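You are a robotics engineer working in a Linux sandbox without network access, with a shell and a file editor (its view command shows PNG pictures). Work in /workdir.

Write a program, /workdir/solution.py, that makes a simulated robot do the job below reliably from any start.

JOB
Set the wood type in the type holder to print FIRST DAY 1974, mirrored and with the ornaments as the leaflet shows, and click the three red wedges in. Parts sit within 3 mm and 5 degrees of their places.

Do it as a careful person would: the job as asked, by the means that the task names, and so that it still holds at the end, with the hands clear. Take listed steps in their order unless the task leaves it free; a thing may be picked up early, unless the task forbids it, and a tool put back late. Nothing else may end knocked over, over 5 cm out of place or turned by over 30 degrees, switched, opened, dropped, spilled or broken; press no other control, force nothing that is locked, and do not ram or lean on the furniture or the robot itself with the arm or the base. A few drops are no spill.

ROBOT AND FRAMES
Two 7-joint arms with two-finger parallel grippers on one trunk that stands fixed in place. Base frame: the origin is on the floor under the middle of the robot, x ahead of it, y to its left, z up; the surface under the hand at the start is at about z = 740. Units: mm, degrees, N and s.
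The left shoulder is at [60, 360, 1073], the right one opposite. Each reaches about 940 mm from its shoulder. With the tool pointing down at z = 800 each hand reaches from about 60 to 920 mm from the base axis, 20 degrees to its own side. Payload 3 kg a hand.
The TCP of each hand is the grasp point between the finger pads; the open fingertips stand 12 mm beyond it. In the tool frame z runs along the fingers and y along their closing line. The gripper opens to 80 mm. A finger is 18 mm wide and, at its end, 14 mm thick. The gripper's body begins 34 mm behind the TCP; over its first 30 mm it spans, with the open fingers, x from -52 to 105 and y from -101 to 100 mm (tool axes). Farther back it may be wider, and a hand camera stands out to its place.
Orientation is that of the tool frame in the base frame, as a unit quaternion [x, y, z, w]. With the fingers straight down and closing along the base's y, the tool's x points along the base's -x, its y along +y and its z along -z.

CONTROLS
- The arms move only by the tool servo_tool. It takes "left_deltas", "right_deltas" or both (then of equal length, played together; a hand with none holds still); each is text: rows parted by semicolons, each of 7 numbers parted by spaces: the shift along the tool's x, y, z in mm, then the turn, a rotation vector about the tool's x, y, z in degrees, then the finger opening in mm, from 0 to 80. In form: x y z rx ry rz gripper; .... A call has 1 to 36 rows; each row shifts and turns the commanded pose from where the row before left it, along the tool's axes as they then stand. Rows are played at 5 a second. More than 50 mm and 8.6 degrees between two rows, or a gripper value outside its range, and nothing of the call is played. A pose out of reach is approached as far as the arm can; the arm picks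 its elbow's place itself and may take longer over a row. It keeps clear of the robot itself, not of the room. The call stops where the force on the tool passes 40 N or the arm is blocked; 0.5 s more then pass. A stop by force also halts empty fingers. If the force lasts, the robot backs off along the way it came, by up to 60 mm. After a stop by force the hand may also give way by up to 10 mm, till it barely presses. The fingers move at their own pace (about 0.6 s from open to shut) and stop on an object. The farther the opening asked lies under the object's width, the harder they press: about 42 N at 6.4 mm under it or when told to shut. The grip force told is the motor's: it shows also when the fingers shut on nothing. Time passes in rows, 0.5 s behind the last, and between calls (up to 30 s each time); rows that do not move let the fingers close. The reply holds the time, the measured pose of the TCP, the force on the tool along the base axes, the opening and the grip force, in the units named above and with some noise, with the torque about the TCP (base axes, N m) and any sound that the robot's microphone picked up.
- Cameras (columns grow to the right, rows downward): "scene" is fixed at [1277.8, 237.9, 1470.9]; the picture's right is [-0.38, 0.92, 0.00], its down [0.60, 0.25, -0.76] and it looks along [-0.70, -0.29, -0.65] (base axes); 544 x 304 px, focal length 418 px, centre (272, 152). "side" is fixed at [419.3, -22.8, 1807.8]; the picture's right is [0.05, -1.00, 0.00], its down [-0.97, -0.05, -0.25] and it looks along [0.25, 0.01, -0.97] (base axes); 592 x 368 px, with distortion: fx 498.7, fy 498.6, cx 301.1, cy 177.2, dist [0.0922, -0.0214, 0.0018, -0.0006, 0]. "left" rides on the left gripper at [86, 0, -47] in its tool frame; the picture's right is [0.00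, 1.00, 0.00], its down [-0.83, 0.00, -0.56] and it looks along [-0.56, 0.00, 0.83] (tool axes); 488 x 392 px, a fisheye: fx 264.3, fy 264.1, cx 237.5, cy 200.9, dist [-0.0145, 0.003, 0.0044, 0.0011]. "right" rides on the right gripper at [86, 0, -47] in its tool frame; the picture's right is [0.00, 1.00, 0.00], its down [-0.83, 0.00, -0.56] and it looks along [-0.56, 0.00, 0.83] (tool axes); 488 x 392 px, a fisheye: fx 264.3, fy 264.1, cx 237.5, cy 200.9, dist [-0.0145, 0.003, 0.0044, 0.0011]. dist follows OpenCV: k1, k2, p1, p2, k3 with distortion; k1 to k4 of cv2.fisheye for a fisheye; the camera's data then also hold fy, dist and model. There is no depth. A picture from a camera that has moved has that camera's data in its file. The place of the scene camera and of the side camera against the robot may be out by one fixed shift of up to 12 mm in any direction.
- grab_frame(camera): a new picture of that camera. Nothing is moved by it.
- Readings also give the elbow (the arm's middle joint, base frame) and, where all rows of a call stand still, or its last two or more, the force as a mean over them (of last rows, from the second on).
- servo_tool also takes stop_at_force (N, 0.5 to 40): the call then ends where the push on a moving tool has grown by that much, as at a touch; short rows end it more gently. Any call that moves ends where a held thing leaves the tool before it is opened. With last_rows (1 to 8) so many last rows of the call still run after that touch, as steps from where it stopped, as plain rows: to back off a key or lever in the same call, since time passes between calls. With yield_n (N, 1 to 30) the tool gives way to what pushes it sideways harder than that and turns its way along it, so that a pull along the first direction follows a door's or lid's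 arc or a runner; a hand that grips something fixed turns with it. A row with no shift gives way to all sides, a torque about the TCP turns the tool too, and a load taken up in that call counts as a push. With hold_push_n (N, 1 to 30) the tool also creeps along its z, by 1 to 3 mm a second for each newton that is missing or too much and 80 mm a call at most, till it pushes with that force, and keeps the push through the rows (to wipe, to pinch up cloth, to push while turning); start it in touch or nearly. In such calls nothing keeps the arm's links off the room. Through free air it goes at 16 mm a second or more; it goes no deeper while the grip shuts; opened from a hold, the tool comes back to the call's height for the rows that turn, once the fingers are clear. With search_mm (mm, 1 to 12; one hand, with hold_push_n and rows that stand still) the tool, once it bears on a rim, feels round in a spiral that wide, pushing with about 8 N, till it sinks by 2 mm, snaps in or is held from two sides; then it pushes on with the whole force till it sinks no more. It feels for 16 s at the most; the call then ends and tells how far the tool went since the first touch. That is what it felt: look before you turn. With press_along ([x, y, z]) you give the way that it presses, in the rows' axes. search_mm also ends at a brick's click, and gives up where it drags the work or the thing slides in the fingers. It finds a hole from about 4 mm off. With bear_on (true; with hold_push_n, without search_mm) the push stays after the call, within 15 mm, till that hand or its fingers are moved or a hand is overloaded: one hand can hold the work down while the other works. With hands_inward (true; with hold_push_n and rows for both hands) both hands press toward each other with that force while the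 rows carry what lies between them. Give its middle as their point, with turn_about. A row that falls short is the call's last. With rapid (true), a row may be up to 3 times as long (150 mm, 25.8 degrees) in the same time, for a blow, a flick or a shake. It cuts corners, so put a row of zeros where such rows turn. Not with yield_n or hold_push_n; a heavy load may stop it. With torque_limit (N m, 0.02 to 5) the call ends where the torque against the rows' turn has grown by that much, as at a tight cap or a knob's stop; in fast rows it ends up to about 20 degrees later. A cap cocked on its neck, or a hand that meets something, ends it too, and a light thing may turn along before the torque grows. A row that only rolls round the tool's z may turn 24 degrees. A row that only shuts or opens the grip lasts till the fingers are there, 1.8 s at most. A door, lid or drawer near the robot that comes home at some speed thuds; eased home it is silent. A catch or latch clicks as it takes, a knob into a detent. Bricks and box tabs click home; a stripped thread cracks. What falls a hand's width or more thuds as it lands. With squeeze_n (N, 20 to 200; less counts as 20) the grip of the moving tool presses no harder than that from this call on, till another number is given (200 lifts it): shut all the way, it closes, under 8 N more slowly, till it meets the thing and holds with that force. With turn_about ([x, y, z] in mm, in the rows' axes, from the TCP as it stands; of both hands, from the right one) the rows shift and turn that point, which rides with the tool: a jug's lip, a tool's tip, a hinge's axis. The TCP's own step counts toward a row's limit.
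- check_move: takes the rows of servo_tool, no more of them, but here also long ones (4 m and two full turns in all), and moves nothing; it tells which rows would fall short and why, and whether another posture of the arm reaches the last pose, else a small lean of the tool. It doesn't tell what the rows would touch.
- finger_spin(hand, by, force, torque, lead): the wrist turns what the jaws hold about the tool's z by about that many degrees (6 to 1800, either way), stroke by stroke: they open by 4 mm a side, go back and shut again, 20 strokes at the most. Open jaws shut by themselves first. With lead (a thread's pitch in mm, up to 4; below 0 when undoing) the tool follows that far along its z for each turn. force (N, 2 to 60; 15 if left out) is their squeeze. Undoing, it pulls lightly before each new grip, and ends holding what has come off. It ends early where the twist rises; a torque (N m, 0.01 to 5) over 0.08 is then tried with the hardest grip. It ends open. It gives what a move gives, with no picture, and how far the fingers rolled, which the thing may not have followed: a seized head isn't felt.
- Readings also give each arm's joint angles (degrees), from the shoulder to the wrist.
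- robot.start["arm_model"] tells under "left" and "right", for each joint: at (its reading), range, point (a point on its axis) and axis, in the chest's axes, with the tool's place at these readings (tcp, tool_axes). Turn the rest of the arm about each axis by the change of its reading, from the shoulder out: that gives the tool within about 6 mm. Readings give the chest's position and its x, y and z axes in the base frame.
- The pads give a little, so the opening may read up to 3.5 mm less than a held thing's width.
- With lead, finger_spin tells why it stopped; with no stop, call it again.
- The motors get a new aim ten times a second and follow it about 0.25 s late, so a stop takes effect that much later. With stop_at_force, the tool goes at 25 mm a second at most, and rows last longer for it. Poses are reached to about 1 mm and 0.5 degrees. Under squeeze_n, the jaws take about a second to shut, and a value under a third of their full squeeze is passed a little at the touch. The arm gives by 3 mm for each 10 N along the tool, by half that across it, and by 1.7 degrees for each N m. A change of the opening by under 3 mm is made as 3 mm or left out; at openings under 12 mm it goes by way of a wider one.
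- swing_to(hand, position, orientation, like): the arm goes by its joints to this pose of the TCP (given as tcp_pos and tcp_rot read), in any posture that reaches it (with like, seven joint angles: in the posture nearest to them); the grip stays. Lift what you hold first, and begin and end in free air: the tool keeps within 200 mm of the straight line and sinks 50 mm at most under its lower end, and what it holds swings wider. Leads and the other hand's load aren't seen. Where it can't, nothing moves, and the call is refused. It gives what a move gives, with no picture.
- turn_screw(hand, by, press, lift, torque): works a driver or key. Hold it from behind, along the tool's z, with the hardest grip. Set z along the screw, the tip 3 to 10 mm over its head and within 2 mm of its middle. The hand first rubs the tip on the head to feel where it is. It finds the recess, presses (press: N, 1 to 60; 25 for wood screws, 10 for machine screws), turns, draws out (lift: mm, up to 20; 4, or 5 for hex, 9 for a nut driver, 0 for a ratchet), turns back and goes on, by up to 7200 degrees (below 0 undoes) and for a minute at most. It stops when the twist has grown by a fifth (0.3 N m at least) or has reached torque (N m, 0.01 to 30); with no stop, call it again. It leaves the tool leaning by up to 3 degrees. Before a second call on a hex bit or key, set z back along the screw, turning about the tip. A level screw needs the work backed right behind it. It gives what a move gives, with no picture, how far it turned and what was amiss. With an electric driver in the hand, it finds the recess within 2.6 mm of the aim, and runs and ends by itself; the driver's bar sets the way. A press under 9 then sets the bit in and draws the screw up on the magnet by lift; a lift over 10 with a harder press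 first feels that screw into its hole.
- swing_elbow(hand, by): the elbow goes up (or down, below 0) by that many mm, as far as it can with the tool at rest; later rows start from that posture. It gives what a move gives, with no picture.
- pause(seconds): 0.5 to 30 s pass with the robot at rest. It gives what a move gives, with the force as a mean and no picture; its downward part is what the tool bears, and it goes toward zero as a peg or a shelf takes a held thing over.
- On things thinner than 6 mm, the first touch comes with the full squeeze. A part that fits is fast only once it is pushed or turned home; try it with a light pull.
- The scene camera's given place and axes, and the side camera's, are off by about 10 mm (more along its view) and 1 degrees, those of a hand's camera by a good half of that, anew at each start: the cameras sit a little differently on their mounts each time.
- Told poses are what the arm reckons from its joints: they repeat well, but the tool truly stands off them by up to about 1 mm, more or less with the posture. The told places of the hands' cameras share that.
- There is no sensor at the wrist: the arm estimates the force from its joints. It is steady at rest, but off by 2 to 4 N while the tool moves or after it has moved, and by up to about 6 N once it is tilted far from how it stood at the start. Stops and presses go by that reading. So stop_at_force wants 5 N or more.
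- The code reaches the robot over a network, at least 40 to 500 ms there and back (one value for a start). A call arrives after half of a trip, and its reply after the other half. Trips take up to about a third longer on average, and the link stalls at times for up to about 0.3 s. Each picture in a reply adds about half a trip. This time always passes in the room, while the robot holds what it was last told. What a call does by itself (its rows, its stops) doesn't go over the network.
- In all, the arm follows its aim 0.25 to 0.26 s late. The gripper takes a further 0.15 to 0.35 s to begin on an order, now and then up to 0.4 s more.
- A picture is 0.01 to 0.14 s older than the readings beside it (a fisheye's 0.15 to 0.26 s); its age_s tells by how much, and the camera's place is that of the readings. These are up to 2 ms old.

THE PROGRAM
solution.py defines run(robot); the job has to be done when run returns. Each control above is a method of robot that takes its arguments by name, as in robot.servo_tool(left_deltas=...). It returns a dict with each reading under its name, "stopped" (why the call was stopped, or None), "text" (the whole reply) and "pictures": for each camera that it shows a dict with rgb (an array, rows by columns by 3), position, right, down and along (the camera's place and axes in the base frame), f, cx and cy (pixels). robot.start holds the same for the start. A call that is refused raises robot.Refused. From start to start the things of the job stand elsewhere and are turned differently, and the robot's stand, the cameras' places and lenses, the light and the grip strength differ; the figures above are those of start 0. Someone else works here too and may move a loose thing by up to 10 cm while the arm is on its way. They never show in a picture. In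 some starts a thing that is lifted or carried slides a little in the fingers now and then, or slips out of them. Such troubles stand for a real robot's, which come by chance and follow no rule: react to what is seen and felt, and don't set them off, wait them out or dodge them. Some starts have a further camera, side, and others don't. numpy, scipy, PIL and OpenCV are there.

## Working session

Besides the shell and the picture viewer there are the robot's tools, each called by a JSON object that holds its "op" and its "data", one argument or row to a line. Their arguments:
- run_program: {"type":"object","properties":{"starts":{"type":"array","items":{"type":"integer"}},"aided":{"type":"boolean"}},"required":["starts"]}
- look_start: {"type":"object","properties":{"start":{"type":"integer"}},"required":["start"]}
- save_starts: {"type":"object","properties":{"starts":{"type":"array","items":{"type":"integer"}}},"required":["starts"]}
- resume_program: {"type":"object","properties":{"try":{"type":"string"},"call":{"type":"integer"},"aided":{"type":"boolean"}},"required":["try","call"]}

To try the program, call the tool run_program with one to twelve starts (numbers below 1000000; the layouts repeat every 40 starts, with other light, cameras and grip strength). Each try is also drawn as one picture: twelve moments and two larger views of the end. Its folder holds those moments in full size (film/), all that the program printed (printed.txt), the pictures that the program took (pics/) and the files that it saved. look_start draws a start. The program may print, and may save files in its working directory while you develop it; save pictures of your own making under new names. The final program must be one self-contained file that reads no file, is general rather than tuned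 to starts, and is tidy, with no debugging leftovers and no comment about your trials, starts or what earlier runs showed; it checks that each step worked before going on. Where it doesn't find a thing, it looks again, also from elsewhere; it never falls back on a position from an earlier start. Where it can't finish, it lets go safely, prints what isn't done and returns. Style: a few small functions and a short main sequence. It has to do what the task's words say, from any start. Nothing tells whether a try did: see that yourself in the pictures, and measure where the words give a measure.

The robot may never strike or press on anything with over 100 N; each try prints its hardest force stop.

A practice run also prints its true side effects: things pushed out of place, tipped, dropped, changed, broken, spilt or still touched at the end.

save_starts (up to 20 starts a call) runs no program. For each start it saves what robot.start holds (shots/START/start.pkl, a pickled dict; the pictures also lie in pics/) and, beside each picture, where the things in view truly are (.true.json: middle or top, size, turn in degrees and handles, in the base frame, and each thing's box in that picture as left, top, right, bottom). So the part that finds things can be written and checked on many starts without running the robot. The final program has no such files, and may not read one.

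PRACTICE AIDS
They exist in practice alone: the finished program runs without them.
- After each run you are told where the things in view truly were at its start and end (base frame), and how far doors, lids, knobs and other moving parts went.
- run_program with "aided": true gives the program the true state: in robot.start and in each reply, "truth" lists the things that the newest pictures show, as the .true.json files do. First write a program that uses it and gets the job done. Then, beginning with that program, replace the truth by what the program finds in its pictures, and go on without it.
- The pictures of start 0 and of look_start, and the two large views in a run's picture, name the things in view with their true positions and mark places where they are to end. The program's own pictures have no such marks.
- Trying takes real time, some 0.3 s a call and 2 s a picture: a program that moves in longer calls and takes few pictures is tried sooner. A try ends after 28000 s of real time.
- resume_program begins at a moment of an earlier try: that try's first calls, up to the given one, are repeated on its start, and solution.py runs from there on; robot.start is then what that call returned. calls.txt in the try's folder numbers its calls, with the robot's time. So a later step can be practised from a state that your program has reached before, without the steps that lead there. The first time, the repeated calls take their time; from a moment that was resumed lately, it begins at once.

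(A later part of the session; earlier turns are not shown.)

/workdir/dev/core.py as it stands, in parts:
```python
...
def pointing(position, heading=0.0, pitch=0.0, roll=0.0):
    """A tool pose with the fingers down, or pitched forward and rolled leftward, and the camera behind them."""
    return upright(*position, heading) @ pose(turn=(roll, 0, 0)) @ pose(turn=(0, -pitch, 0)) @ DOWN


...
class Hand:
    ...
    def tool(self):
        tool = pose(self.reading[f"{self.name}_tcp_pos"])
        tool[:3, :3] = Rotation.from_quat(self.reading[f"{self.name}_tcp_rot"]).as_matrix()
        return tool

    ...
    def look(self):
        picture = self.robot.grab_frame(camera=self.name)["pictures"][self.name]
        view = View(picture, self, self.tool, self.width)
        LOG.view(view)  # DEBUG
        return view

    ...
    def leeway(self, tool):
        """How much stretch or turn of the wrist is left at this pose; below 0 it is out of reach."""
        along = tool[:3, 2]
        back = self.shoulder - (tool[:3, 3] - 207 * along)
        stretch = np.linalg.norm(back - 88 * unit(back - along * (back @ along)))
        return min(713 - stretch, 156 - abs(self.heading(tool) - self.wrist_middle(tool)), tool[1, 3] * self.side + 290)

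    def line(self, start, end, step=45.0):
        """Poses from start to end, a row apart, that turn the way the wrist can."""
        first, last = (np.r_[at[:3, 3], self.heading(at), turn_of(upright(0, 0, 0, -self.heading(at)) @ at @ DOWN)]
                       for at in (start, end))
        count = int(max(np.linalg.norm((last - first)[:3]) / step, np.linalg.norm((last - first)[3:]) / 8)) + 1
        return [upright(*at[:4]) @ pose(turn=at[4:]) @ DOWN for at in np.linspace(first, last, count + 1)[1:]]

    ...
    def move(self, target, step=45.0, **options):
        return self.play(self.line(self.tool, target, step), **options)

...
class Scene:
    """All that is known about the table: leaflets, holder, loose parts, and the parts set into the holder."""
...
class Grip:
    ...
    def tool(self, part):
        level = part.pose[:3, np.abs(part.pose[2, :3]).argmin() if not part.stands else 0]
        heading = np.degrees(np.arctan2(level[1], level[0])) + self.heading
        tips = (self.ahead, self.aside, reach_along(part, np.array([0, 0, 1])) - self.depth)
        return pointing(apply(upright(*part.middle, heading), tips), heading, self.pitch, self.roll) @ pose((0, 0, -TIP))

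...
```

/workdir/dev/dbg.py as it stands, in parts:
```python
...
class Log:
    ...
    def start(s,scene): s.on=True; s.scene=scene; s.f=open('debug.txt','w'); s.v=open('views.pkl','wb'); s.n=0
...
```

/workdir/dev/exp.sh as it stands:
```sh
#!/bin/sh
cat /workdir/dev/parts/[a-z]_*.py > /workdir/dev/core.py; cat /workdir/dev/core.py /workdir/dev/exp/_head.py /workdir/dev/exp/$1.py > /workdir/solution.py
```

```bash
cd /workdir/runs; for s in 11 0; do sed -n '/seat R/,$p' 024_start$s/debug.txt | cut -c1-215 | sed -n '1,75p' | grep -v -E "view|aim|note"; echo; done
```

```text
 308 seat R [ 0.03 -0.24 -0.  ] yaw 0.07 misfit 0.12
 308 approach S right Grip(heading=0, pitch=0, roll=0.0, depth=4.9, ahead=0.0, aside=0.0)
 310   move l [350. 500. 980.] hd 0 err [ 1.6 -0.6  1. ] w 23.6 F [ 0.  -0.2  0.9] t 242.30  
 313   move r [ 686.56 -333.32  810.  ] hd 135 err [-0.66 -0.98 -1.1 ] w 29.6 F [ 0.9 -1.   0.7] t 247.00  
 317   move r [ 686.31 -333.56  781.4 ] hd 135 err [ 0.59 -0.14 -0.1 ] w 29.6 F [ 0.8 -1.5 -0.7] t 250.90  
 318   move r [ 686.9 -333.7  767.5] hd 134 err [-0.2  0.   0.1] w 29.6 F [ 2.2 -1.4  0.4] t 252.40 {'stop_at_force': 8} 
 320   move r [ 686.7 -333.7  767.6] hd 134 err [0. 0. 0.] w 19.6 F [ 2.3 -1.6  0.6] t 254.10  
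 321   move r [ 686.93 -333.8   810.  ] hd 134 err [-0.53 -0.   -1.1 ] w 19.6 F [ 1.1 -1.5 -0.4] t 255.40  
 325   move r [638.43  91.64 810.  ] hd 83 err [-1.33  0.06  0.2 ] w 19.6 F [ 2.  -1.2 -1.4] t 260.00  
 326 holder [663.76  24.43 762.01] yaw 82.81 tilt [-0.03  0.07] share 0.95
 327 hold S change [0.23 0.1  0.  ] [ 0.  0. -0.] misfit 0.04
 327 hold S change [-0.91  0.1   0.94] [-0.   -0.67  0.  ] misfit 0.03
 328   move r [632.6   43.31 804.65] hd 83 err [-0.2   0.09  0.65] w 19.6 F [ 1.8 -1.1 -0.9] t 262.80  
 331   move r [632.4   43.4  783.45] hd 82 err [ 0.    0.   -0.35] w 19.6 F [ 0.9 -1.4  1.1] t 265.90 {'stop_at_force': 5} 
 334   move r [633.56  52.57 783.1 ] hd 82 err [-0.26 -4.77  0.1 ] w 19.6 F [ 0.4 -4.1 -0.6] t 268.90 {'stop_at_force': 5} ["stopped in row 11 (right hand): the force on the tool changed by as much as was asked; the
 334 closed at 0.74 holder z 762.01
 335   move r [633.09  46.11 783.2 ] hd 82 err [0.41 0.59 0.2 ] w 19.6 F [ 0.5 -0.3 -1.2] t 270.00  
 336   move r [633.42  46.07 783.4 ] hd 82 err [-0.02  0.53 -0.1 ] w 19.6 F [ 0.5 -0.4 -1.2] t 271.10  
 336 free 1.18
 337   move r [633.4  46.6 783.3] hd 82 err [0. 0. 0.] w 23.6 F [ 0.6 -0.4 -1.2] t 272.40  
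 337   move r [633.4  46.6 810. ] hd 82 err [-0.8 -0.9 -0.7] w 23.6 F [ 0.8 -1.4 -2. ] t 273.50  
 338   move r [638.83  92.72 810.  ] hd 83 err [0.37 0.28 0.3 ] w 23.6 F [ 1.6 -1.3 -0.7] t 275.30  
 339 holder [663.6   24.43 762.29] yaw 82.79 tilt [-0.03  0.08] share 0.94
 339 seat S [ 0.11 -0.35  0.  ] yaw 1.04 misfit 0.15
 339 approach T left Grip(heading=180, pitch=0, roll=0.0, depth=4.9, ahead=0.0, aside=0.0)
 342   move r [ 350. -500.  980.] hd -0 err [-2.2  1.1  0.9] w 23.6 F [ 1.5  0.1 -1.1] t 280.30  
 344   move l [457.92 -38.02 810.  ] hd -102 err [-0.72  0.22 -0.6 ] w 29.6 F [-0.7  0.6  1.8] t 284.30  
 349   move l [457.62 -38.09 781.4 ] hd -102 err [0.08 0.69 0.2 ] w 29.6 F [0.4 0.3 0.3] t 288.20  
 350   move l [457.7 -37.4 767.5] hd -102 err [ 0.1  0.4 -0.4] w 29.6 F [-0.4  0.2  2.1] t 289.70 {'stop_at_force': 8} 
 351   move l [457.8 -37.  767.1] hd -102 err [ 0.7 -0.7  0.3] w 19.6 F [-0.4 -0.3  1.5] t 291.40  
 352   move l [458.62 -37.71 810.  ] hd -102 err [-0.92  0.01 -0.1 ] w 19.6 F [-0.3  0.1 -0.7] t 292.70  
 354   move l [625.1  -13.94 810.  ] hd -97 err [-0.1   0.14  0.9 ] w 19.6 F [-2.2  0.9  1.5] t 295.30  
 355 holder [663.65  23.8  762.59] yaw 82.64 tilt [-0.07 -0.03] share 0.96
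 356 hold T change [-0.64  0.15  0.  ] [ 0.  0. -0.] misfit 0.04
 356 hold T change [-0.74  0.17  0.07] [-0.   -1.46 -0.  ] misfit 0.04
 358   move l [630.36  28.04 804.67] hd -97 err [ 0.24 -0.04 -0.37] w 19.6 F [-1.3  0.3  2.8] t 297.90  
 361   move l [630.6   28.   784.01] hd -97 err [0.7  0.   4.69] w 19.6 F [-0.5 -0.7  2.4] t 300.80 {'stop_at_force': 5} ["stopped in row 11 (left hand): the force on the tool changed by as much as was asked; the co
 361 RIM 11.03
 363   move l [631.3  28.  787.2] hd -97 err [-0.9 -0.1 -0.2] w 19.6 F [-1.3 -0.3  1.1] t 303.50  
 364   move l [630.4   27.9  784.01] hd -97 err [0.1  0.1  0.39] w 19.6 F [-1.  -1.2  1.1] t 304.80 {'stop_at_force': 5} 
 367   move l [631.69  37.25 784.39] hd -97 err [-0.49 -2.55  0.01] w 19.6 F [-1.1 -5.7  2.4] t 308.90 {'stop_at_force': 5} 
 367 SETBACK the part doesn't meet its neighbour
 369   move l [631.18  34.88 810.  ] hd -97 err [ 1.12  2.42 -0.7 ] w 19.6 F [ 0.6 -0.4  0.7] t 310.20  
 370   move l [624.95 -13.81 810.  ] hd -97 err [-0.55 -0.19  0.2 ] w 19.6 F [0.9 2.5 1.4] t 311.90  
 371 holder [663.64  23.77 762.33] yaw 82.66 tilt [-0.07 -0.02] share 0.96
 373 hold T change [ 0.11 -0.    0.  ] [ 0.  0. -0.] misfit 0.04
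 373 hold T change [-0.73  0.02  0.63] [ 0.   -0.68 -0.  ] misfit 0.04
 375   move l [630.34  27.89 804.42] hd -97 err [ 0.96 -0.09  2.18] w 19.6 F [2.5 1.6 5.4] t 314.70  
 377   move l [630.34  27.89 804.42] hd -97 err [ 0.76 -0.19  1.88] w 19.6 F [0.8 2.7 7.5] t 316.40  
 378   move l [630.34  27.89 804.42] hd -97 err [ 0.26 -0.29  1.68] w 19.6 F [ 0.4  0.7 10. ] t 318.10  
 380   move l [630.34  27.89 804.42] hd -97 err [ 0.26 -0.29  1.28] w 19.6 F [-0.9 -0.5 12.2] t 319.80  
 383   move l [630.34  27.89 804.42] hd -97 err [-0.54 -1.09  0.58] w 19.6 F [-2.4 -1.3 13.6] t 321.50  
 385   move l [630.34  27.89 804.42] hd -97 err [-0.54 -0.69 -0.72] w 19.6 F [-1.8 -1.8 14. ] t 323.20  
 386   move l [629.8   27.2  783.75] hd -97 err [-0.7  -1.1  20.05] w 19.6 F [-1.9 -0.1  5.1] t 324.60 {'stop_at_force': 5} ["stopped in row 3 (left hand): the force on the tool changed by as much as was asked; the 
 386 SETBACK the part doesn't go into its pocket
 388   move l [629.12  26.1  810.  ] hd -97 err [ 0.18  0.3  -1.9 ] w 19.6 F [-1.5  1.9  2. ] t 325.70  
 390   move l [479.76 -39.51 810.  ] hd -80 err [ 0.04 -0.09  1.2 ] w 19.6 F [-1.4  2.   1.4] t 328.50  
 392 hold T change [ 2.39 -0.26  0.  ] [0. 0. 0.] misfit 0.06
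 392 hold T change [-0.42 -0.16  2.51] [0.   0.76 0.  ] misfit 0.03
 392 put down [480. -40. 740.] tilt 0.00 tool tilt 0.00

 303 seat R [-1.78 -0.39 -0.  ] yaw 0.38 misfit 0.12
 303 approach S right Grip(heading=0, pitch=0, roll=0.0, depth=4.9, ahead=0.0, aside=0.0)
 306   move l [350. 500. 980.] hd 0 err [-1.1 -0.9 -1.1] w 23.8 F [ 0.2 -0.3  0.2] t 235.10  
 308   move r [ 566.88 -270.33  810.  ] hd -4 err [-1.28  0.03 -0.6 ] w 29.5 F [-0.8  0.4  1. ] t 238.00  
 313   move r [ 566.85 -270.16  781.4 ] hd -2 err [-0.45  0.56  0.6 ] w 29.5 F [0.5 0.1 0.3] t 241.90  
 314   move r [ 566.4 -269.6  767.5] hd -3 err [ 0.7 -0.7  0. ] w 29.5 F [-0.5 -0.5  0.1] t 243.40 {'stop_at_force': 8} 
 315   move r [ 567.1 -270.3  767.5] hd -3 err [0.  0.  0.1] w 19.8 F [-0.6 -0.6  0. ] t 245.30  
 317   move r [ 567.18 -270.3   810.  ] hd -3 err [-0.58  0.2  -0.1 ] w 19.8 F [ 0.3 -0.1 -0.2] t 246.60  
 320   move r [742.72  29.21 810.  ] hd 89 err [ 0.08 -0.11 -0.4 ] w 19.8 F [0.8 0.8 0.2] t 250.30  
 321 holder [708.08   3.82 762.19] yaw -90.97 tilt [0.04 0.05] share 0.97
 322 hold S change [0.02 0.16 0.  ] [ 0. -0. -0.] misfit 0.08
 322 hold S change [-0.13  0.15 -0.  ] [ 0.   -2.57 -0.  ] misfit 0.06
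 323   move r [741.4   -9.53 804.73] hd 89 err [0.1  0.13 0.17] w 19.4 F [-0.5  0.9  0. ] t 252.70  
 326   move r [741.5   -9.4  783.62] hd 89 err [ 0.3  -0.3   0.08] w 19.4 F [0.3 0.2 0.4] t 255.80 {'stop_at_force': 5} 
 330   move r [741.61 -20.62 783.71] hd 89 err [-0.71  3.62  0.49] w 19.4 F [ 0.2  2.6 -0.3] t 259.90 {'stop_at_force': 5} ["stopped in row 17 (right hand): the force on the tool changed by as much as was asked; the
 330 closed at 1.90 holder z 762.19
 331   move r [740.93 -15.3  784.2 ] hd 89 err [ 0.57 -0.7  -0.1 ] w 19.4 F [ 0.5  0.9 -0.6] t 261.00  
 332   move r [741.51 -15.31 784.1 ] hd 89 err [-0.01 -0.39  0.2 ] w 19.4 F [ 0.5  0.9 -0.6] t 262.10  
 332 free 1.31
 333   move r [741.5 -15.7 784.3] hd 89 err [-0.4  0.9  0.2] w 22.7 F [0.8 0.8 0.1] t 263.50  
 333   move r [741.1 -14.8 810. ] hd 89 err [ 0.3 -0.6 -0.1] w 22.7 F [-0.4  0.8  0.4] t 264.60  
 334   move r [742.09  30.88 810.  ] hd 89 err [-0.29  0.62 -0.8 ] w 22.7 F [0.  0.4 0.6] t 266.30  
 335 holder [707.8   3.8 762.5] yaw -91.02 tilt [-0.    0.02] share 0.98
 335 seat S [-0.22 -0.37  0.  ] yaw 0.84 misfit 0.12
 373 approach T left Grip(heading=114.09965080053712, pitch=1.5607245875634153, roll=0.05758426606329303, depth=4.6730847524139, ahead=-0.29812911731371616, aside=-0.2702149418796159)
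 388   move r [ 350. -500.  980.] hd -0 err [ 2.5 -1.   2.8] w 22.7 F [-0.8  0.7 -1.1] t 300.90  
 390   move l [800.84 128.25 810.  ] hd -16 err [-1.74  0.25 -2.2 ] w 32.8 F [-1.5  0.2  1.5] t 305.00  
 395   move l [801.78 127.9  781.39] hd -16 err [0.32 0.2  0.41] w 32.8 F [-0.6  0.6  0.1] t 309.20  
 396   move l [802.47 128.01 767.73] hd -16 err [-0.17 -0.51  0.07] w 32.8 F [-0.1  0.6  1. ] t 310.70 {'stop_at_force': 8} 
 397   move l [802.3 127.5 767.8] hd -16 err [-0.1  0.   0.2] w 14.8 F [-0.1  0.5  1.1] t 312.80  
 398   move l [801.25 127.97 810.  ] hd -16 err [ 0.35  0.43 -0.2 ] w 14.8 F [-0.3  1.1 -0.4] t 314.00  
 401   move l [558.87   1.35 810.  ] hd -50 err [ 0.23 -0.95 -0.7 ] w 14.8 F [-0.5  0.4  0. ] t 317.70  
 403 hold T change [ 2.6   0.47 -0.  ] [-0.  0. -0.] misfit 0.07
 403 hold T change [1.77 0.48 0.9 ] [-0.    1.85 -0.  ] misfit 0.07
 403 put down [560.   0. 740.] tilt 0.00 tool tilt 1.55
 405   move l [559.6    0.48 772.86] hd -50 err [0.4  0.42 0.34] w 14.8 F [-2.1  0.8  0.1] t 320.40 {'stop_at_force': 8} 
 407   move l [560.     0.9  765.86] hd -50 err [-0.1  -0.2   1.84] w 14.8 F [-1.9  0.3  1.1] t 322.60 {'stop_at_force': 5} ["stopped in row 8 (left hand): the force on the tool changed by as much as was asked; the 
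 409   move l [559.9   0.7 767.7] hd -50 err [ 0.   0.1 -0.1] w 24.5 F [-2.   0.3  0.1] t 324.40  
 409   move l [559.11   1.73 810.  ] hd -50 err [-0.61 -0.83 -0.3 ] w 24.5 F [-0.9  1.  -0.2] t 325.90  
 410 approach T right Grip(heading=180, pitch=0, roll=0.0, depth=4.9, ahead=0.0, aside=0.0)
 412   move l [350. 500. 980.] hd 0 err [2.3 0.2 2.4] w 24.5 F [ 0.3 -0.3 -0.2] t 329.60  
 415   move r [559.01   2.47 810.  ] hd 40 err [-1.11 -0.07 -1.  ] w 29.5 F [ 0.1  0.  -1.7] t 333.50  
 419   move r [558.17   3.91 781.4 ] hd 40 err [ 0.73 -0.21  0.2 ] w 29.5 F [1.  0.6 0. ] t 337.20  
 420   move r [558.9   3.7 767.5] hd 40 err [-0.4  0.6 -0.6] w 29.5 F [0.4 1.6 0. ] t 338.70 {'stop_at_force': 8} 
 421   move r [558.5   4.3 766.9] hd 40 err [0.1 0.  0. ] w 19.8 F [0.5 1.5 0.2] t 340.60  
 423   move r [558.41   4.32 810.  ] hd 40 err [-0.01 -1.02  0.2 ] w 19.8 F [ 0.3 -0.3 -1. ] t 341.90  
 425   move r [741.95  46.11 810.  ] hd 89 err [ 0.05 -0.61 -0.2 ] w 19.8 F [-0.7  0.4 -0.2] t 344.40  
 426 holder [707.89   3.58 762.25] yaw -90.99 tilt [0.   0.06] share 0.99
 426 hold T change [-0.11  0.37  0.  ] [ 0. -0. -0.] misfit 0.11
 426 hold T change [ 0.54  0.42 -0.7 ] [-0.   -3.24  0.  ] misfit 0.10
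 428   move r [741.65   3.82 804.18] hd 89 err [-0.05  0.58  0.02] w 19.8 F [ 0.5  0.6 -1.2] t 347.10  
 431   move r [741.6    4.4  783.67] hd 89 err [ 0.1   0.1  -0.17] w 19.8 F [0.5 1.2 0.9] t 350.20 {'stop_at_force': 5} 
 435   move r [741.52  -5.7  783.5 ] hd 89 err [-0.02  2.5   0.7 ] w 19.8 F [-0.3  5.7  0.4] t 354.70 {'stop_at_force': 5} 
 435 SETBACK the part doesn't meet its neighbour
 437   move r [741.46  -3.31 810.  ] hd 89 err [ 0.14 -2.99 -0.6 ] w 19.8 F [-0.5  0.6 -0.3] t 356.00  
 439   move r [742.37  45.79 810.  ] hd 89 err [-0.57 -0.39 -0.3 ] w 19.8 F [-0.4  0.1  0.7] t 357.70  
 440 holder [707.99   3.5  762.27] yaw -90.99 tilt [-0.03  0.09] share 0.95
 440 hold T change [ 0.01 -0.    0.  ] [-0. -0. -0.] misfit 0.11
 440 hold T change [ 0.65  0.04 -0.67] [-0.  -3.1  0. ] misfit 0.11
```

```bash
cd /workdir/runs && grep -B9 -A14 "SETBACK" 024_start3/debug.txt | cut -c1-205 | grep -v -E "view|aim|note"; grep -E "final" 024_start3/debug.txt; grep -h -E "closed at" 024_start*/debug.txt | awk '{printf "%s ",$4}'
```

```text
 550   move l [725.56  64.94 810.  ] hd -90 err [-0.56  0.36 -0.1 ] w 19.8 F [0.3 2.3 0. ] t 471.10  
 551 holder [725.51 140.39 762.1 ] yaw -90.00 tilt [-0.13  0.03] share 0.97
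 551 hold Y change [0.13 0.28 0.  ] [ 0.  0. -0.] misfit 0.04
 551 hold Y change [-0.38  0.29  0.44] [-0.   -0.16 -0.  ] misfit 0.04
 552   move l [725.23 114.71 804.84] hd -90 err [ 0.87 -0.21  0.26] w 19.8 F [ 3.3  0.9 -0.1] t 473.40  
 554   move l [725.23 114.71 804.84] hd -90 err [ 0.07 -0.41 -0.04] w 19.5 F [ 3.  -0.3  0.5] t 474.90  
 555   move l [725.3  114.3  783.54] hd -90 err [ 0.    0.1  14.56] w 19.5 F [ 2.3  1.6 -0.1] t 476.60 {'stop_at_force': 5} ["stopped in row 5 (left hand): the force on the tool changed by as much as was a
 555 SETBACK the part doesn't go into its pocket
 555   move l [725.33 114.33 810.  ] hd -90 err [-0.13  0.07 -0.2 ] w 19.5 F [2.3 2.4 0.6] t 477.50  
 557   move l [725.23  64.63 810.  ] hd -90 err [-0.53 -0.33  0.3 ] w 19.5 F [ 2.2  2.5 -0.8] t 479.10  
 557 holder [725.49 140.09 761.87] yaw -90.01 tilt [-0.13  0.01] share 0.99
 558 hold Y change [ 0.02 -0.01  0.  ] [0. 0. 0.] misfit 0.04
 558 hold Y change [-0.17  0.01  0.09] [ 0.   -0.58  0.  ] misfit 0.04
 559   move l [725.21 114.39 804.61] hd -90 err [ 0.69  0.41 -0.21] w 19.5 F [1.2 0.7 0.3] t 481.40  
 560   move l [725.21 114.39 804.61] hd -90 err [-0.71 -0.49  0.19] w 19.5 F [2.1 2.4 0.4] t 483.00  
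 562   move l [725.21 114.39 804.61] hd -90 err [ 0.29  0.61 -0.31] w 19.5 F [2.7 1.8 0.9] t 484.50  
 563   move l [725.21 114.39 804.61] hd -90 err [ 0.39 -0.39  0.19] w 19.5 F [ 1.9  0.7 -1.2] t 486.10  
 564   move l [725.21 114.39 804.61] hd -90 err [-0.31  0.01 -0.31] w 19.5 F [1.2 0.7 0.9] t 487.60  
 565   move l [725.21 114.39 804.61] hd -90 err [0.09 0.41 0.09] w 19.5 F [ 0.1  0.1 -0.8] t 489.20  
--
 725   move l [693.64 120.3  805.17] hd -91 err [-0.74 -0.6  -0.77] w 19.5 F [ 3.   1.6 -0.4] t 667.40  
 726   move l [693.64 120.3  805.17] hd -91 err [0.26 0.2  0.03] w 19.5 F [ 4.6  2.4 -0.3] t 669.00  
 728   move l [693.64 120.3  805.17] hd -91 err [ 0.26 -0.2   0.03] w 19.5 F [4.1 1.7 0.6] t 670.50  
 729   move l [693.64 120.3  805.17] hd -91 err [-0.54  0.4   0.43] w 19.5 F [2.3 0.5 0.2] t 672.10  
 731   move l [693.64 120.3  805.17] hd -91 err [-0.04 -0.1  -0.17] w 19.5 F [ 2.6  1.7 -1.2] t 673.70  
 734   move l [693.6  120.2  783.68] hd -91 err [ 0.   -0.4   5.92] w 19.5 F [ 3.6  2.3 -0.8] t 676.20 {'stop_at_force': 5} ["stopped in row 10 (left hand): the force on the tool changed by as much as was 
 734 RIM 11.43
 736   move l [693.6 119.8 788.1] hd -91 err [ 0.  -0.1  1.4] w 19.5 F [1.4 1.3 4.2] t 678.80  
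 738   move l [693.6  119.7  783.68] hd -91 err [ 0.4  -0.1   5.82] w 19.5 F [1.8 1.6 0.3] t 680.20 {'stop_at_force': 5} ["stopped in row 3 (left hand): the force on the tool changed by as much as was aske
 738 SETBACK the part doesn't go into its pocket
 739   move l [694.  119.6 810. ] hd -91 err [-0.2  0.3 -0.1] w 19.5 F [ 3.1  1.5 -1.1] t 681.40  
 740   move l [693.08  69.96 810.  ] hd -91 err [-0.38  0.14 -0.5 ] w 19.5 F [2.1 1.9 0.3] t 683.00  
 741 holder [725.58 139.99 761.58] yaw -90.10 tilt [-0.15  0.02] share 0.98
 741 hold 7 change [ 0.18  0.03 -0.  ] [ 0. -0.  0.] misfit 0.05
 741 hold 7 change [-0.59  0.06  0.47] [-0.   -0.35  0.  ] misfit 0.05
 743   move l [692.11 120.23 804.51] hd -90 err [ 0.59  0.17 -0.21] w 19.5 F [ 2.9  1.6 -0.2] t 685.30  
 744   move l [692.11 120.23 804.51] hd -90 err [-0.21 -0.13  0.89] w 19.5 F [2.3 1.7 2.3] t 686.80  
 745   move l [692.11 120.23 804.51] hd -90 err [-0.31 -0.13 -0.61] w 19.5 F [ 4.5 -0.2 -0.2] t 688.40  
 746   move l [692.11 120.23 804.51] hd -90 err [0.09 0.27 0.69] w 19.5 F [2.4 2.3 0.5] t 689.90  
 749   move l [692.2  120.5  783.01] hd -90 err [ 0.   -0.4   5.09] w 19.5 F [3.2 0.6 0.3] t 692.60 {'stop_at_force': 5} ["stopped in row 11 (left hand): the force on the tool changed by as much as was ask
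 749 RIM 10.59
1006 final F [ 0.05 -0.27] yaw 2.56 misfit 0.08
1006 final I [ 0.13 -0.78] yaw 0.18 misfit 0.13
1006 final R [ 0.33 -0.3 ] yaw 0.85 misfit 0.09
1006 final S [ 0.54 -0.29] yaw 1.51 misfit 0.13
1006 final T [ 0.38 -0.71] yaw -0.24 misfit 0.10
1006 final D [-0.37 -0.34] yaw 0.56 misfit 0.12
1006 final A [ 0.08 -0.1 ] yaw -0.13 misfit 0.15
1006 final Y [ 0.29 -0.86] yaw 0.67 misfit 0.15
1006 final horn [ 0.54 -0.52] yaw 0.67 misfit 0.11
1006 final star [-0.13 -0.34] yaw 0.52 misfit 0.08
1006 final 1 [ 0.69 -0.97] yaw 0.94 misfit 0.12
1006 final 9 [ 0.85 -0.28] yaw 0.51 misfit 0.11
1006 final 7 [ 1.18 -0.23] yaw 0.52 misfit 0.08
1006 final 4 [ 1.46 -0.63] yaw -0.25 misfit 0.07
1006 final star [ 1.49 -0.42] yaw -0.16 misfit 0.09
1006 final waves [ 0.54 -1.14] yaw 0.18 misfit 0.09
1006 final wedge [ 0.07 -0.71] yaw -0.14 misfit 0.04
1006 final wedge [ 0.14 -0.7 ] yaw 0.00 misfit 0.04
1006 final wedge [ 0.34 -0.47] yaw 0.18 misfit 0.04
1.00 1.33 -0.65 1.90 -0.05 0.44 1.45 0.74 -0.22 0.60 1.34 1.20 2.04 0.14 0.91 0.89 1.81 0.25 0.74 0.75 1.37 1.58 2.17 
```

```bash
cd /workdir/runs && sed -n '/approach F/,$p' 024_start16/debug.txt | cut -c1-235 | head -70
```

```text
 221 approach F right Grip(heading=170.31408809910394, pitch=-49.74439349575863, roll=-10.148722705592384, depth=4.522148408828614, ahead=6.986512122927586, aside=0.8136204083790876)
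 227   move r [ 861.53 -213.58  810.  ] hd 210 err [ 0.17 -0.32 -0.7 ] w 36.2 F [ 0.5 -0.5 -1.8] t 140.60  
 228 view 32 right elbow [367.0, -470.1, 1067.0]
 230 note F [ 919.66 -168.45  750.2 ] yaw 39.5 up 1.00 misfit 0.08
 232   move r [ 898.53 -184.82  772.11] hd 210 err [-0.23  0.42  0.19] w 36.2 F [ 0.3  0.3 -1. ] t 144.40  
 233   move r [ 906.53 -177.91  763.66] hd 210 err [-0.03 -0.59 -0.06] w 36.2 F [ 0.2 -0.6 -1.3] t 145.80 {'stop_at_force': 8} 
 234   move r [ 906.5 -178.5  763.6] hd 210 err [ 0.  -0.1  0.1] w 0.0 F [ 0.  -0.5 -1.4] t 147.90  
 234 SETBACK the fingers haven't got the part
 235   move r [ 862.78 -213.2   810.  ] hd 210 err [-0.38  0.    0.5 ] w 0.0 F [ 1.1 -0.4 -1.4] t 149.80  
 251 approach F right Grip(heading=21.833287053323787, pitch=27.59513628825234, roll=-11.004258754935115, depth=4.51754493283473, ahead=-6.931209422022582, aside=14.288508230087293)
 259   move r [ 880.73 -187.88  810.  ] hd 61 err [0.37 0.28 0.1 ] w 65.3 F [-1.2 -1.3  0.1] t 168.20  
 260 view 33 right elbow [381.0, -333.9, 1130.1]
 260 note F [ 919.66 -168.45  750.2 ] yaw 39.5 up 1.00 misfit 0.60
 260 SETBACK the F isn't as it was seen before
 261   move r [ 821.81 -190.25  910.  ] hd 13 err [-0.11  0.55 -0.2 ] w 79.9 F [-1.1  0.4  0.3] t 171.10  
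 262 view 34 right elbow [356.0, -281.0, 1186.0]
 264   move r [ 829.36 -206.69  910.  ] hd 113 err [-0.36 -0.41 -0.3 ] w 79.9 F [-1.2 -0.5 -0.4] t 174.90  
 266 view 35 right elbow [364.9, -311.0, 1180.0]
 269   move r [ 811.13 -148.46  830.  ] hd 16 err [-0.23  0.06  0.1 ] w 79.9 F [-0.2 -1.5  0.2] t 179.30  
 270 view 36 right elbow [362.0, -264.1, 1151.9]
 270   move r [ 822.71 -191.39  830.  ] hd 12 err [ 0.39 -0.31  0.1 ] w 79.9 F [-0.3  0.   0. ] t 180.80  
 272 view 37 right elbow [367.1, -278.1, 1148.1]
 272   move r [ 822.8  -189.79  830.  ] hd 13 err [0.   0.19 0.3 ] w 79.9 F [-0.1  0.   0. ] t 182.20  
 273 view 38 right elbow [366.0, -276.2, 1149.0]
 274   move r [ 834.09 -240.54  830.  ] hd 9 err [-0.59 -0.16 -0.3 ] w 79.9 F [-0.3 -0.5 -0.5] t 183.80  
 275 view 39 right elbow [372.1, -297.1, 1146.9]
 276   move r [ 833.15 -270.25  830.  ] hd 7 err [-0.15 -0.15 -0.2 ] w 79.9 F [ 0.4 -0.3  0.6] t 185.20  
 277 view 40 right elbow [371.9, -306.8, 1155.1]
 279   move r [691.77 -46.55 830.  ] hd 26 err [0.63 0.95 0.1 ] w 79.9 F [-0.4 -0.2 -0.6] t 187.60  
 280 view 41 right elbow [305.1, -221.0, 1238.0]
 281   move r [647.47 -35.83 830.  ] hd 126 err [0.83 0.23 0.2 ] w 79.9 F [0.9 0.  0.1] t 191.40  
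 283 view 42 right elbow [310.1, -267.0, 1262.0]
 287   move r [682.77 -83.72 830.  ] hd -54 err [-0.77  0.12 -0.2 ] w 79.9 F [-0.6  0.6 -1.5] t 197.20  
 288 view 43 right elbow [283.1, -202.0, 1252.0]
 299 examined E [664.92 -59.9  750.2 ] yaw -88.6 up 1.00 misfit 0.09
 299 leaning E [665.06 -59.86 749.89] yaw -88.6 up 1.00 misfit 0.09
 299 note E [664.92 -59.9  750.2 ] yaw -88.6 up 1.00 misfit 0.09
 307   move r [ 350. -500.  980.] hd -0 err [-0.3 -0.1  1. ] w 79.9 F [0.1 1.8 0. ] t 211.90  
 309   move l [579.08 331.98 830.  ] hd -3 err [-0.18 -1.78 -0.2 ] w 79.9 F [ 0.1  0.3 -0.1] t 214.50  
 310 view 44 left elbow [236.0, 259.0, 1329.0]
 312   move l [542.63 304.6  830.  ] hd -103 err [0.27 0.7  0.6 ] w 79.9 F [1.1 0.6 0.4] t 218.20  
 313 view 45 left elbow [220.0, 305.0, 1352.1]
 316   move l [556.11 362.56 830.  ] hd 77 err [-0.41 -0.06  0.7 ] w 79.9 F [-0.7 -1.7  1.4] t 224.00  
 317 view 46 left elbow [225.1, 227.9, 1322.0]
 326 examined 9 [549.15 333.55 750.2 ] yaw 46.9 up 1.00 misfit 0.11
 326 leaning 9 [549.28 333.61 749.49] yaw 47.1 up 1.00 misfit 0.10
 326 note 9 [549.15 333.55 750.2 ] yaw 46.9 up 1.00 misfit 0.11
 331   move l [510. 410. 910.] hd -0 err [ 0.1  0.1 -0.9] w 79.9 F [ 0.8 -0.2 -0.1] t 236.20  
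 332 view 47 left elbow [141.9, 370.0, 1388.7]
 333   move l [655. 410. 910.] hd 0 err [-0.2 -0.9 -0.4] w 79.9 F [ 0.5 -0.4  0. ] t 238.10  
 334 view 48 left elbow [253.9, 270.9, 1320.0]
 335   move l [800. 410. 910.] hd -0 err [ 0.   0.1 -0.5] w 79.9 F [0.9 0.8 0.3] t 240.20  
 336 view 49 left elbow [347.0, 294.0, 1215.1]
 337   move l [800. 250. 910.] hd -0 err [-0.1 -0.1  0.7] w 79.9 F [0.8 1.3 0. ] t 242.10  
 338 view 50 left elbow [331.0, 238.9, 1209.9]
 339   move l [655. 250. 910.] hd -0 err [ 0.2 -0.6 -0.2] w 79.9 F [0.1 1.7 0.8] t 244.10  
 340 view 51 left elbow [230.1, 224.0, 1315.9]
 341   move l [510. 250. 910.] hd -0 err [-0.1  0.5  0.4] w 79.9 F [0.  0.3 0. ] t 246.00  
 342 view 52 left elbow [143.0, 322.0, 1386.0]
 343   move l [510.  90. 910.] hd 0 err [-0.5 -0.4  0.7] w 79.9 F [0.2 0.4 0.3] t 248.00  
 344 view 53 left elbow [141.0, 230.0, 1362.2]
 345   move l [655.  90. 910.] hd 0 err [0.1 0.4 0.7] w 79.9 F [ 0.2  0.8 -0.1] t 249.90  
 346 view 54 left elbow [222.0, 177.1, 1289.1]
 347   move l [790.61  93.43 910.  ] hd -0 err [0.09 0.37 0.5 ] w 79.9 F [1.  0.7 1.3] t 251.90  
 348 view 55 left elbow [326.2, 201.1, 1175.1]
 350   move l [350. 500. 980.] hd 0 err [1.  1.1 2.1] w 79.9 F [ 0.4 -0.3  0.4] t 255.80  
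 351   move r [ 510. -350.  910.] hd 0 err [ 0.8 -0.2  0. ] w 79.9 F [-0.3 -1.  -0.6] t 258.00  
 352 view 56 right elbow [140.1, -360.9, 1390.2]
 353   move r [ 655. -350.  910.] hd 0 err [-0.3 -0.6  0. ] w 79.9 F [-0.7 -0.8 -0.6] t 260.10  
 354 view 57 right elbow [244.0, -290.1, 1333.9]
```

```bash
cd /workdir/runs; grep -B3 -A2 "falls short" 024_start16/debug.txt | cut -c1-260 | head -30; echo; sed -n '/seat 9/,/RIM/p' 024_start3/debug.txt | cut -c1-170 | grep -E "holder|hold|approach|aim"; echo; grep -c RIM 02[014]_start*/debug.txt; grep -h -A2 RIM 02[014]_start*/debug.txt | cut -c1-130
```

```text
 728   move l [655.  90. 910.] hd 0 err [-0.6  1.2 -0.5] w 79.9 F [-0.9  0.7 -0.6] t 604.90  
 729 view 124 left elbow [335.0, 419.9, 1239.1]
 730   move l [790.61  93.43 910.  ] hd -0 err [-15.01  -0.13  -0.3 ] w 79.9 F [-1.1 -0.3  0.4] t 606.70  
 730 SETBACK the arm falls short
 732   move l [510. 410. 910.] hd -0 err [ 1.4  1.1 -0.2] w 79.9 F [ 1.2 -0.2  0.4] t 609.70  
 733 view 125 left elbow [112.1, 672.9, 1149.0]
--
 746   move l [655.  90. 910.] hd 0 err [-0.1  0.8 -1.1] w 79.9 F [-1.2  0.3  0.6] t 623.30  
 746 view 132 left elbow [360.9, 468.0, 1140.9]
 747   move l [790.61  93.43 910.  ] hd -0 err [-13.71  -0.73   0.1 ] w 79.9 F [-0.1  0.4  0.6] t 625.10  
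 747 SETBACK the arm falls short
 749   move l [510. 410. 910.] hd -0 err [-0.5  0.5  0.2] w 79.9 F [-1.2  0.5  0.3] t 628.10  
 750 view 133 left elbow [112.0, 675.9, 1135.9]
--
 761   move l [655.  90. 910.] hd 0 err [-0.2 -0.2 -0.9] w 79.9 F [-1.6  0.7  0.6] t 641.70  
 762 view 140 left elbow [361.9, 469.0, 1131.8]
 763   move l [790.61  93.43 910.  ] hd -0 err [-13.31   0.87   0.5 ] w 79.9 F [-0.3 -0.3  0.7] t 643.40  
 763 SETBACK the arm falls short
 765   move l [510. 410. 910.] hd -0 err [-0.7 -0.9 -0.3] w 79.9 F [-0.2  0.7 -0.3] t 646.40  
 766 view 141 left elbow [112.9, 678.0, 1124.0]
--
 778   move l [655.  90. 910.] hd 0 err [0.8 0.2 0.1] w 79.9 F [0.  0.9 1.2] t 660.20  
 779 view 148 left elbow [363.9, 468.9, 1124.0]
 779   move l [790.61  93.43 910.  ] hd -0 err [-12.81  -0.13   0.3 ] w 79.9 F [-0.8  0.3  1.3] t 661.70  
 779 SETBACK the arm falls short
 781   move l [510. 410. 910.] hd -0 err [-0.6  0.9  0.2] w 79.9 F [-0.5  0.3  0.7] t 664.70  
 782 view 149 left elbow [111.0, 678.1, 1124.8]
--
 793   move l [655.  90. 910.] hd 0 err [-0.6  0.1 -0.3] w 79.9 F [-2.1 -0.4  1. ] t 678.40  
 794 view 156 left elbow [363.1, 470.1, 1125.1]

 709 approach 7 left Grip(heading=0, pitch=0, roll=0.0, depth=4.9, ahead=0.0, aside=0.0)
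 718 aim 0.48 drop 5.49
 723 holder [727.26 139.56 762.24] yaw -90.63 tilt [-0.13  0.05] share 0.97
 723 hold 7 change [-0.96 -0.    0.  ] [-0.  0. -0.] misfit 0.05
 723 hold 7 change [-1.05  0.01  0.07] [-0.   -1.45 -0.  ] misfit 0.05
 723 aim 0.48 drop 5.52

020_start11/debug.txt:1
020_start3/debug.txt:0
020_start33/debug.txt:1
020_start7/debug.txt:1
021_start3/debug.txt:0
021_start33/debug.txt:0
024_start0/debug.txt:11
024_start11/debug.txt:1
024_start16/debug.txt:0
024_start3/debug.txt:2
 521 RIM 21.62
 523   move r [664.6  26.6 798.3] hd 82 err [ 0.7 -0.3  1.2] w 19.6 F [ 0.1 -0.3  2.7] t 483.80  
 525   move r [665.3   26.3  783.81] hd 82 err [-0.1   0.3  14.59] w 19.6 F [ 0.1 -1.1  1.1] t 485.10 {'stop_at_force': 5} ["stopp
--
 230 RIM 5.92
 232   move l [585.7 164.1 781.5] hd 10 err [ 0.1 -0.1  1.3] w 19.6 F [-1.1 -0.1  2.9] t 185.70  
 233   move l [585.8  164.   783.11] hd 10 err [ 0.    0.   -0.31] w 19.6 F [-0.9 -0.1  3. ] t 186.80 {'stop_at_force': 5} 
--
 484 RIM 10.22
 486   move l [733.   48.4 786.6] hd -88 err [0. 0. 0.] w 19.6 F [ 0.8  0.6 -1.3] t 451.90  
 488   move l [733.    48.4  783.68] hd -88 err [-0.2  -0.4   0.22] w 19.6 F [ 1.5  0.5 -0.8] t 453.20 {'stop_at_force': 5} 
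--
 445 RIM 13.98
 448   move r [742.7   3.6 789.7] hd 89 err [-0.7  0.   1.4] w 19.8 F [-0.4  0.1  3.1] t 367.10  
 449   move r [742.     3.6  783.71] hd 89 err [0.5  0.2  7.59] w 19.8 F [-0.6 -0.3  0.9] t 368.40 {'stop_at_force': 5} ["stopped 
--
 480 RIM 14.07
 483   move r [741.5   3.1 790.6] hd 89 err [-0.2  0.1  1.3] w 19.4 F [-0.3 -0.5  3.1] t 406.80  
 484   move r [741.3    3.2  783.73] hd 89 err [0.1  0.3  8.27] w 19.4 F [-0.5  0.2  1.7] t 408.20 {'stop_at_force': 5} ["stopped 
--
 494 RIM 13.78
 496   move r [742.    2.9 790.3] hd 89 err [-0.3  0.1  1.3] w 19.4 F [0.  0.6 3.7] t 422.30  
 498   move r [741.7    3.   783.71] hd 89 err [0.5  0.2  7.99] w 19.4 F [-0.4  0.4  0.1] t 423.70 {'stop_at_force': 5} ["stopped 
--
 524 RIM 13.97
 526   move r [742.5   3.6 790.7] hd 89 err [-0.3  0.2  1.3] w 19.4 F [-0.8  0.7  3.7] t 456.90  
 528   move r [742.2    3.8  783.62] hd 89 err [0.6  0.3  8.48] w 19.4 F [-1.1 -0.3  2.1] t 458.40 {'stop_at_force': 5} ["stopped 
--
 538 RIM 13.90
 541   move r [742.9   4.  790.7] hd 89 err [-0.4 -0.1  1.3] w 19.4 F [0.1 0.4 4.4] t 474.20  
 542   move r [742.5   3.9 783.7] hd 89 err [0.5 0.1 8.6] w 19.4 F [0.1 0.4 1.6] t 475.60 {'stop_at_force': 5} ["stopped in row 3 
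--
 567 RIM 13.63
 570   move r [742.1   3.  790.4] hd 89 err [-0.1  0.1  1.2] w 19.4 F [-0.9  0.7  5.3] t 509.50  
 571   move r [742.     3.1  783.57] hd 89 err [0.6  0.2  8.23] w 19.4 F [0.2 0.  1. ] t 511.00 {'stop_at_force': 5} ["stopped in 
--
 584 RIM 13.74
 587   move r [741.8   3.  790.7] hd 89 err [-0.7  0.1  1.3] w 19.4 F [ 0.  -0.4  4.6] t 528.60  
 589   move r [741.1    3.1  783.76] hd 89 err [0.8  0.5  8.44] w 19.4 F [1.1 0.4 0.3] t 530.10 {'stop_at_force': 5} ["stopped in 
--
 616 RIM 13.88
 618   move r [741.9   3.8 790.3] hd 89 err [-0.3  0.4  1.3] w 19.4 F [-1.   0.2  4.6] t 563.10  
 619   move r [741.6    4.2  783.81] hd 89 err [0.6  0.1  7.99] w 19.4 F [-0.2  0.6  1.4] t 564.50 {'stop_at_force': 5} ["stopped 
--
 632 RIM 13.84
 635   move r [742.2   3.7 790.3] hd 89 err [-0.1  0.   1.3] w 19.4 F [-0.7  0.2  3.4] t 580.40  
 636   move r [742.1    3.7  783.84] hd 89 err [0.6  0.3  7.96] w 19.4 F [-0.1 -0.1  0.9] t 581.80 {'stop_at_force': 5} ["stopped 
--
 666 RIM 14.07
 669   move r [742.1   3.8 790.1] hd 89 err [-0.4  0.2  1.3] w 19.4 F [-0.7  1.4  3.9] t 617.20  
 670   move r [741.7    4.   783.72] hd 89 err [0.4  0.3  7.88] w 19.4 F [-0.1  1.1  0.7] t 618.60 {'stop_at_force': 5} ["stopped 
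--
 679 RIM 13.77
 681   move r [742.4   3.4 789.9] hd 89 err [-0.8 -0.4  1.4] w 19.4 F [-1.4  0.3  5.1] t 629.50  
 683   move r [741.6    3.   783.82] hd 89 err [0.7  0.4  7.68] w 19.4 F [-0.4 -0.1  2.1] t 630.90 {'stop_at_force': 5} ["stopped 
--
 361 RIM 11.03
 363   move l [631.3  28.  787.2] hd -97 err [-0.9 -0.1 -0.2] w 19.6 F [-1.3 -0.3  1.1] t 303.50  
 364   move l [630.4   27.9  784.01] hd -97 err [0.1  0.1  0.39] w 19.6 F [-1.  -1.2  1.1] t 304.80 {'stop_at_force': 5} 
--
 734 RIM 11.43
 736   move l [693.6 119.8 788.1] hd -91 err [ 0.  -0.1  1.4] w 19.5 F [1.4 1.3 4.2] t 678.80  
 738   move l [693.6  119.7  783.68] hd -91 err [ 0.4  -0.1   5.82] w 19.5 F [1.8 1.6 0.3] t 680.20 {'stop_at_force': 5} ["stopped
--
 749 RIM 10.59
 751   move l [692.2 120.1 786.6] hd -90 err [0.1 0.1 0.5] w 19.5 F [ 2.7 -0.3 -0.1] t 695.20  
 752   move l [692.3  120.2  783.01] hd -90 err [0.   0.1  0.19] w 19.5 F [ 1.4  1.2 -0.4] t 696.50 {'stop_at_force': 5} 
```

```bash
cd /workdir/dev && cat > exp/e9.py <<'E'

def run(robot):
    scene=Scene(robot); LOG.start(scene)
    left,right=scene.hands
    for hd,pitch,y in ((20,0,-200),(30,20,-170),(210,-48,-180),(60,26,-170)):
        out=[]
        for x in range(800,1040,2):
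            t=pointing((x,y,900),hd,pitch,-8)
            if -14<right.leeway(t)<8:
                rows=right.rows([right.tool,*right.line(right.tool,t,90)[:35]][:1]+right.line(right.tool,t))
                if len(rows)>36: rows=right.rows([right.tool,*right.line(right.tool,t)[::-1][::2][::-1]])
                v=robot.check_move(right_deltas='; '.join(rows))['text']
                out.append((round(right.leeway(t),1),'short' in v))
        LOG.say(hd,pitch,out)
    right.opening=36
    right.move(pointing((500,-130,960),0),rest=3)
    for pos,hd,pitch,roll in (((500,170,1000),-90,58,0),((500,130,935),-90,58,0)):
        left.move(pointing(pos,hd,pitch,roll),rest=3); left.look()
        for h2 in (0,90):
            right.move(pointing((500,-130,960),h2),rest=3); v=left.look(); LOG.say('other',right.tool.tolist())
        right.move(pointing((500,-130,960),0),rest=3)
E
sh exp.sh e9
```

```text
(no output)
```

{"op": "run_program", "data": {
  "starts": [16],
  "aided": true
}}

```text
start 16: the program ran to its end; ended at 37 s after 133 calls; force stops 0; side effects: none; picture: runs/025_start16/film.png
truly, at the start (base frame, mm): type holder middle [675.0, 90.0, 751.0], turned -90.0 degrees; letter f type middle [919.0, -168.0, 752.0], turned 40.0 degrees; letter i type middle [625.0, 240.0, 752.0], turned 98.0 degrees; letter r type middle [594.0, 422.0, 752.0], turned -140.0 degrees; letter s type middle [787.0, -83.0, 752.0], turned 90.0 degrees; letter t type middle [513.0, 24.0, 752.0], turned -80.0 degrees; letter d type middle [663.0, -300.0, 752.0], turned -158.0 degrees; letter a type middle [783.0, 121.0, 752.0], turned -66.0 degrees; letter y type middle [561.0, 177.0, 752.0], turned -17.0 degrees; post horn type middle [657.0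, 302.0, 752.0], turned 75.0 degrees; star type middle [547.0, 388.0, 752.0], turned -119.0 degrees; figure one type middle [695.0, 225.0, 752.0], turned 100.0 degrees; figure nine type middle [549.0, 334.0, 752.0], turned 47.0 degrees; figure seven type middle [524.0, 108.0, 752.0], turned 142.0 degrees; figure four type middle [511.0, 153.0, 752.0], turned -144.0 degrees; star type middle [737.0, 267.0, 752.0], turned -70.0 degrees
truly, at the end (base frame, mm): type holder middle [675.0, 90.0, 751.0], turned -90.0 degrees; letter f type middle [919.0, -168.0, 752.0], turned 40.0 degrees; letter i type middle [625.0, 240.0, 752.0], turned 98.0 degrees; letter r type middle [594.0, 422.0, 752.0], turned -140.0 degrees; letter s type middle [787.0, -83.0, 752.0], turned 90.0 degrees; letter t type middle [513.0, 24.0, 752.0], turned -80.0 degrees; letter d type middle [663.0, -300.0, 752.0], turned -158.0 degrees; letter a type middle [783.0, 121.0, 752.0], turned -66.0 degrees; letter y type middle [561.0, 177.0, 752.0], turned -17.0 degrees; post horn type middle [657.0, 302.0, 752.0], turned 75.0 degrees; star type middle [547.0, 388.0, 752.0], turned -119.0 degrees; figure one type middle [695.0, 225.0, 752.0], turned 100.0 degrees; figure nine type middle [549.0, 334.0, 752.0], turned 47.0 degrees; figure seven type middle [524.0, 108.0, 752.0], turned 142.0 degrees; figure four type middle [511.0, 153.0, 752.0], turned -144.0 degrees; star type middle [737.0, 267.0, 752.0], turned -70.0 degrees
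```

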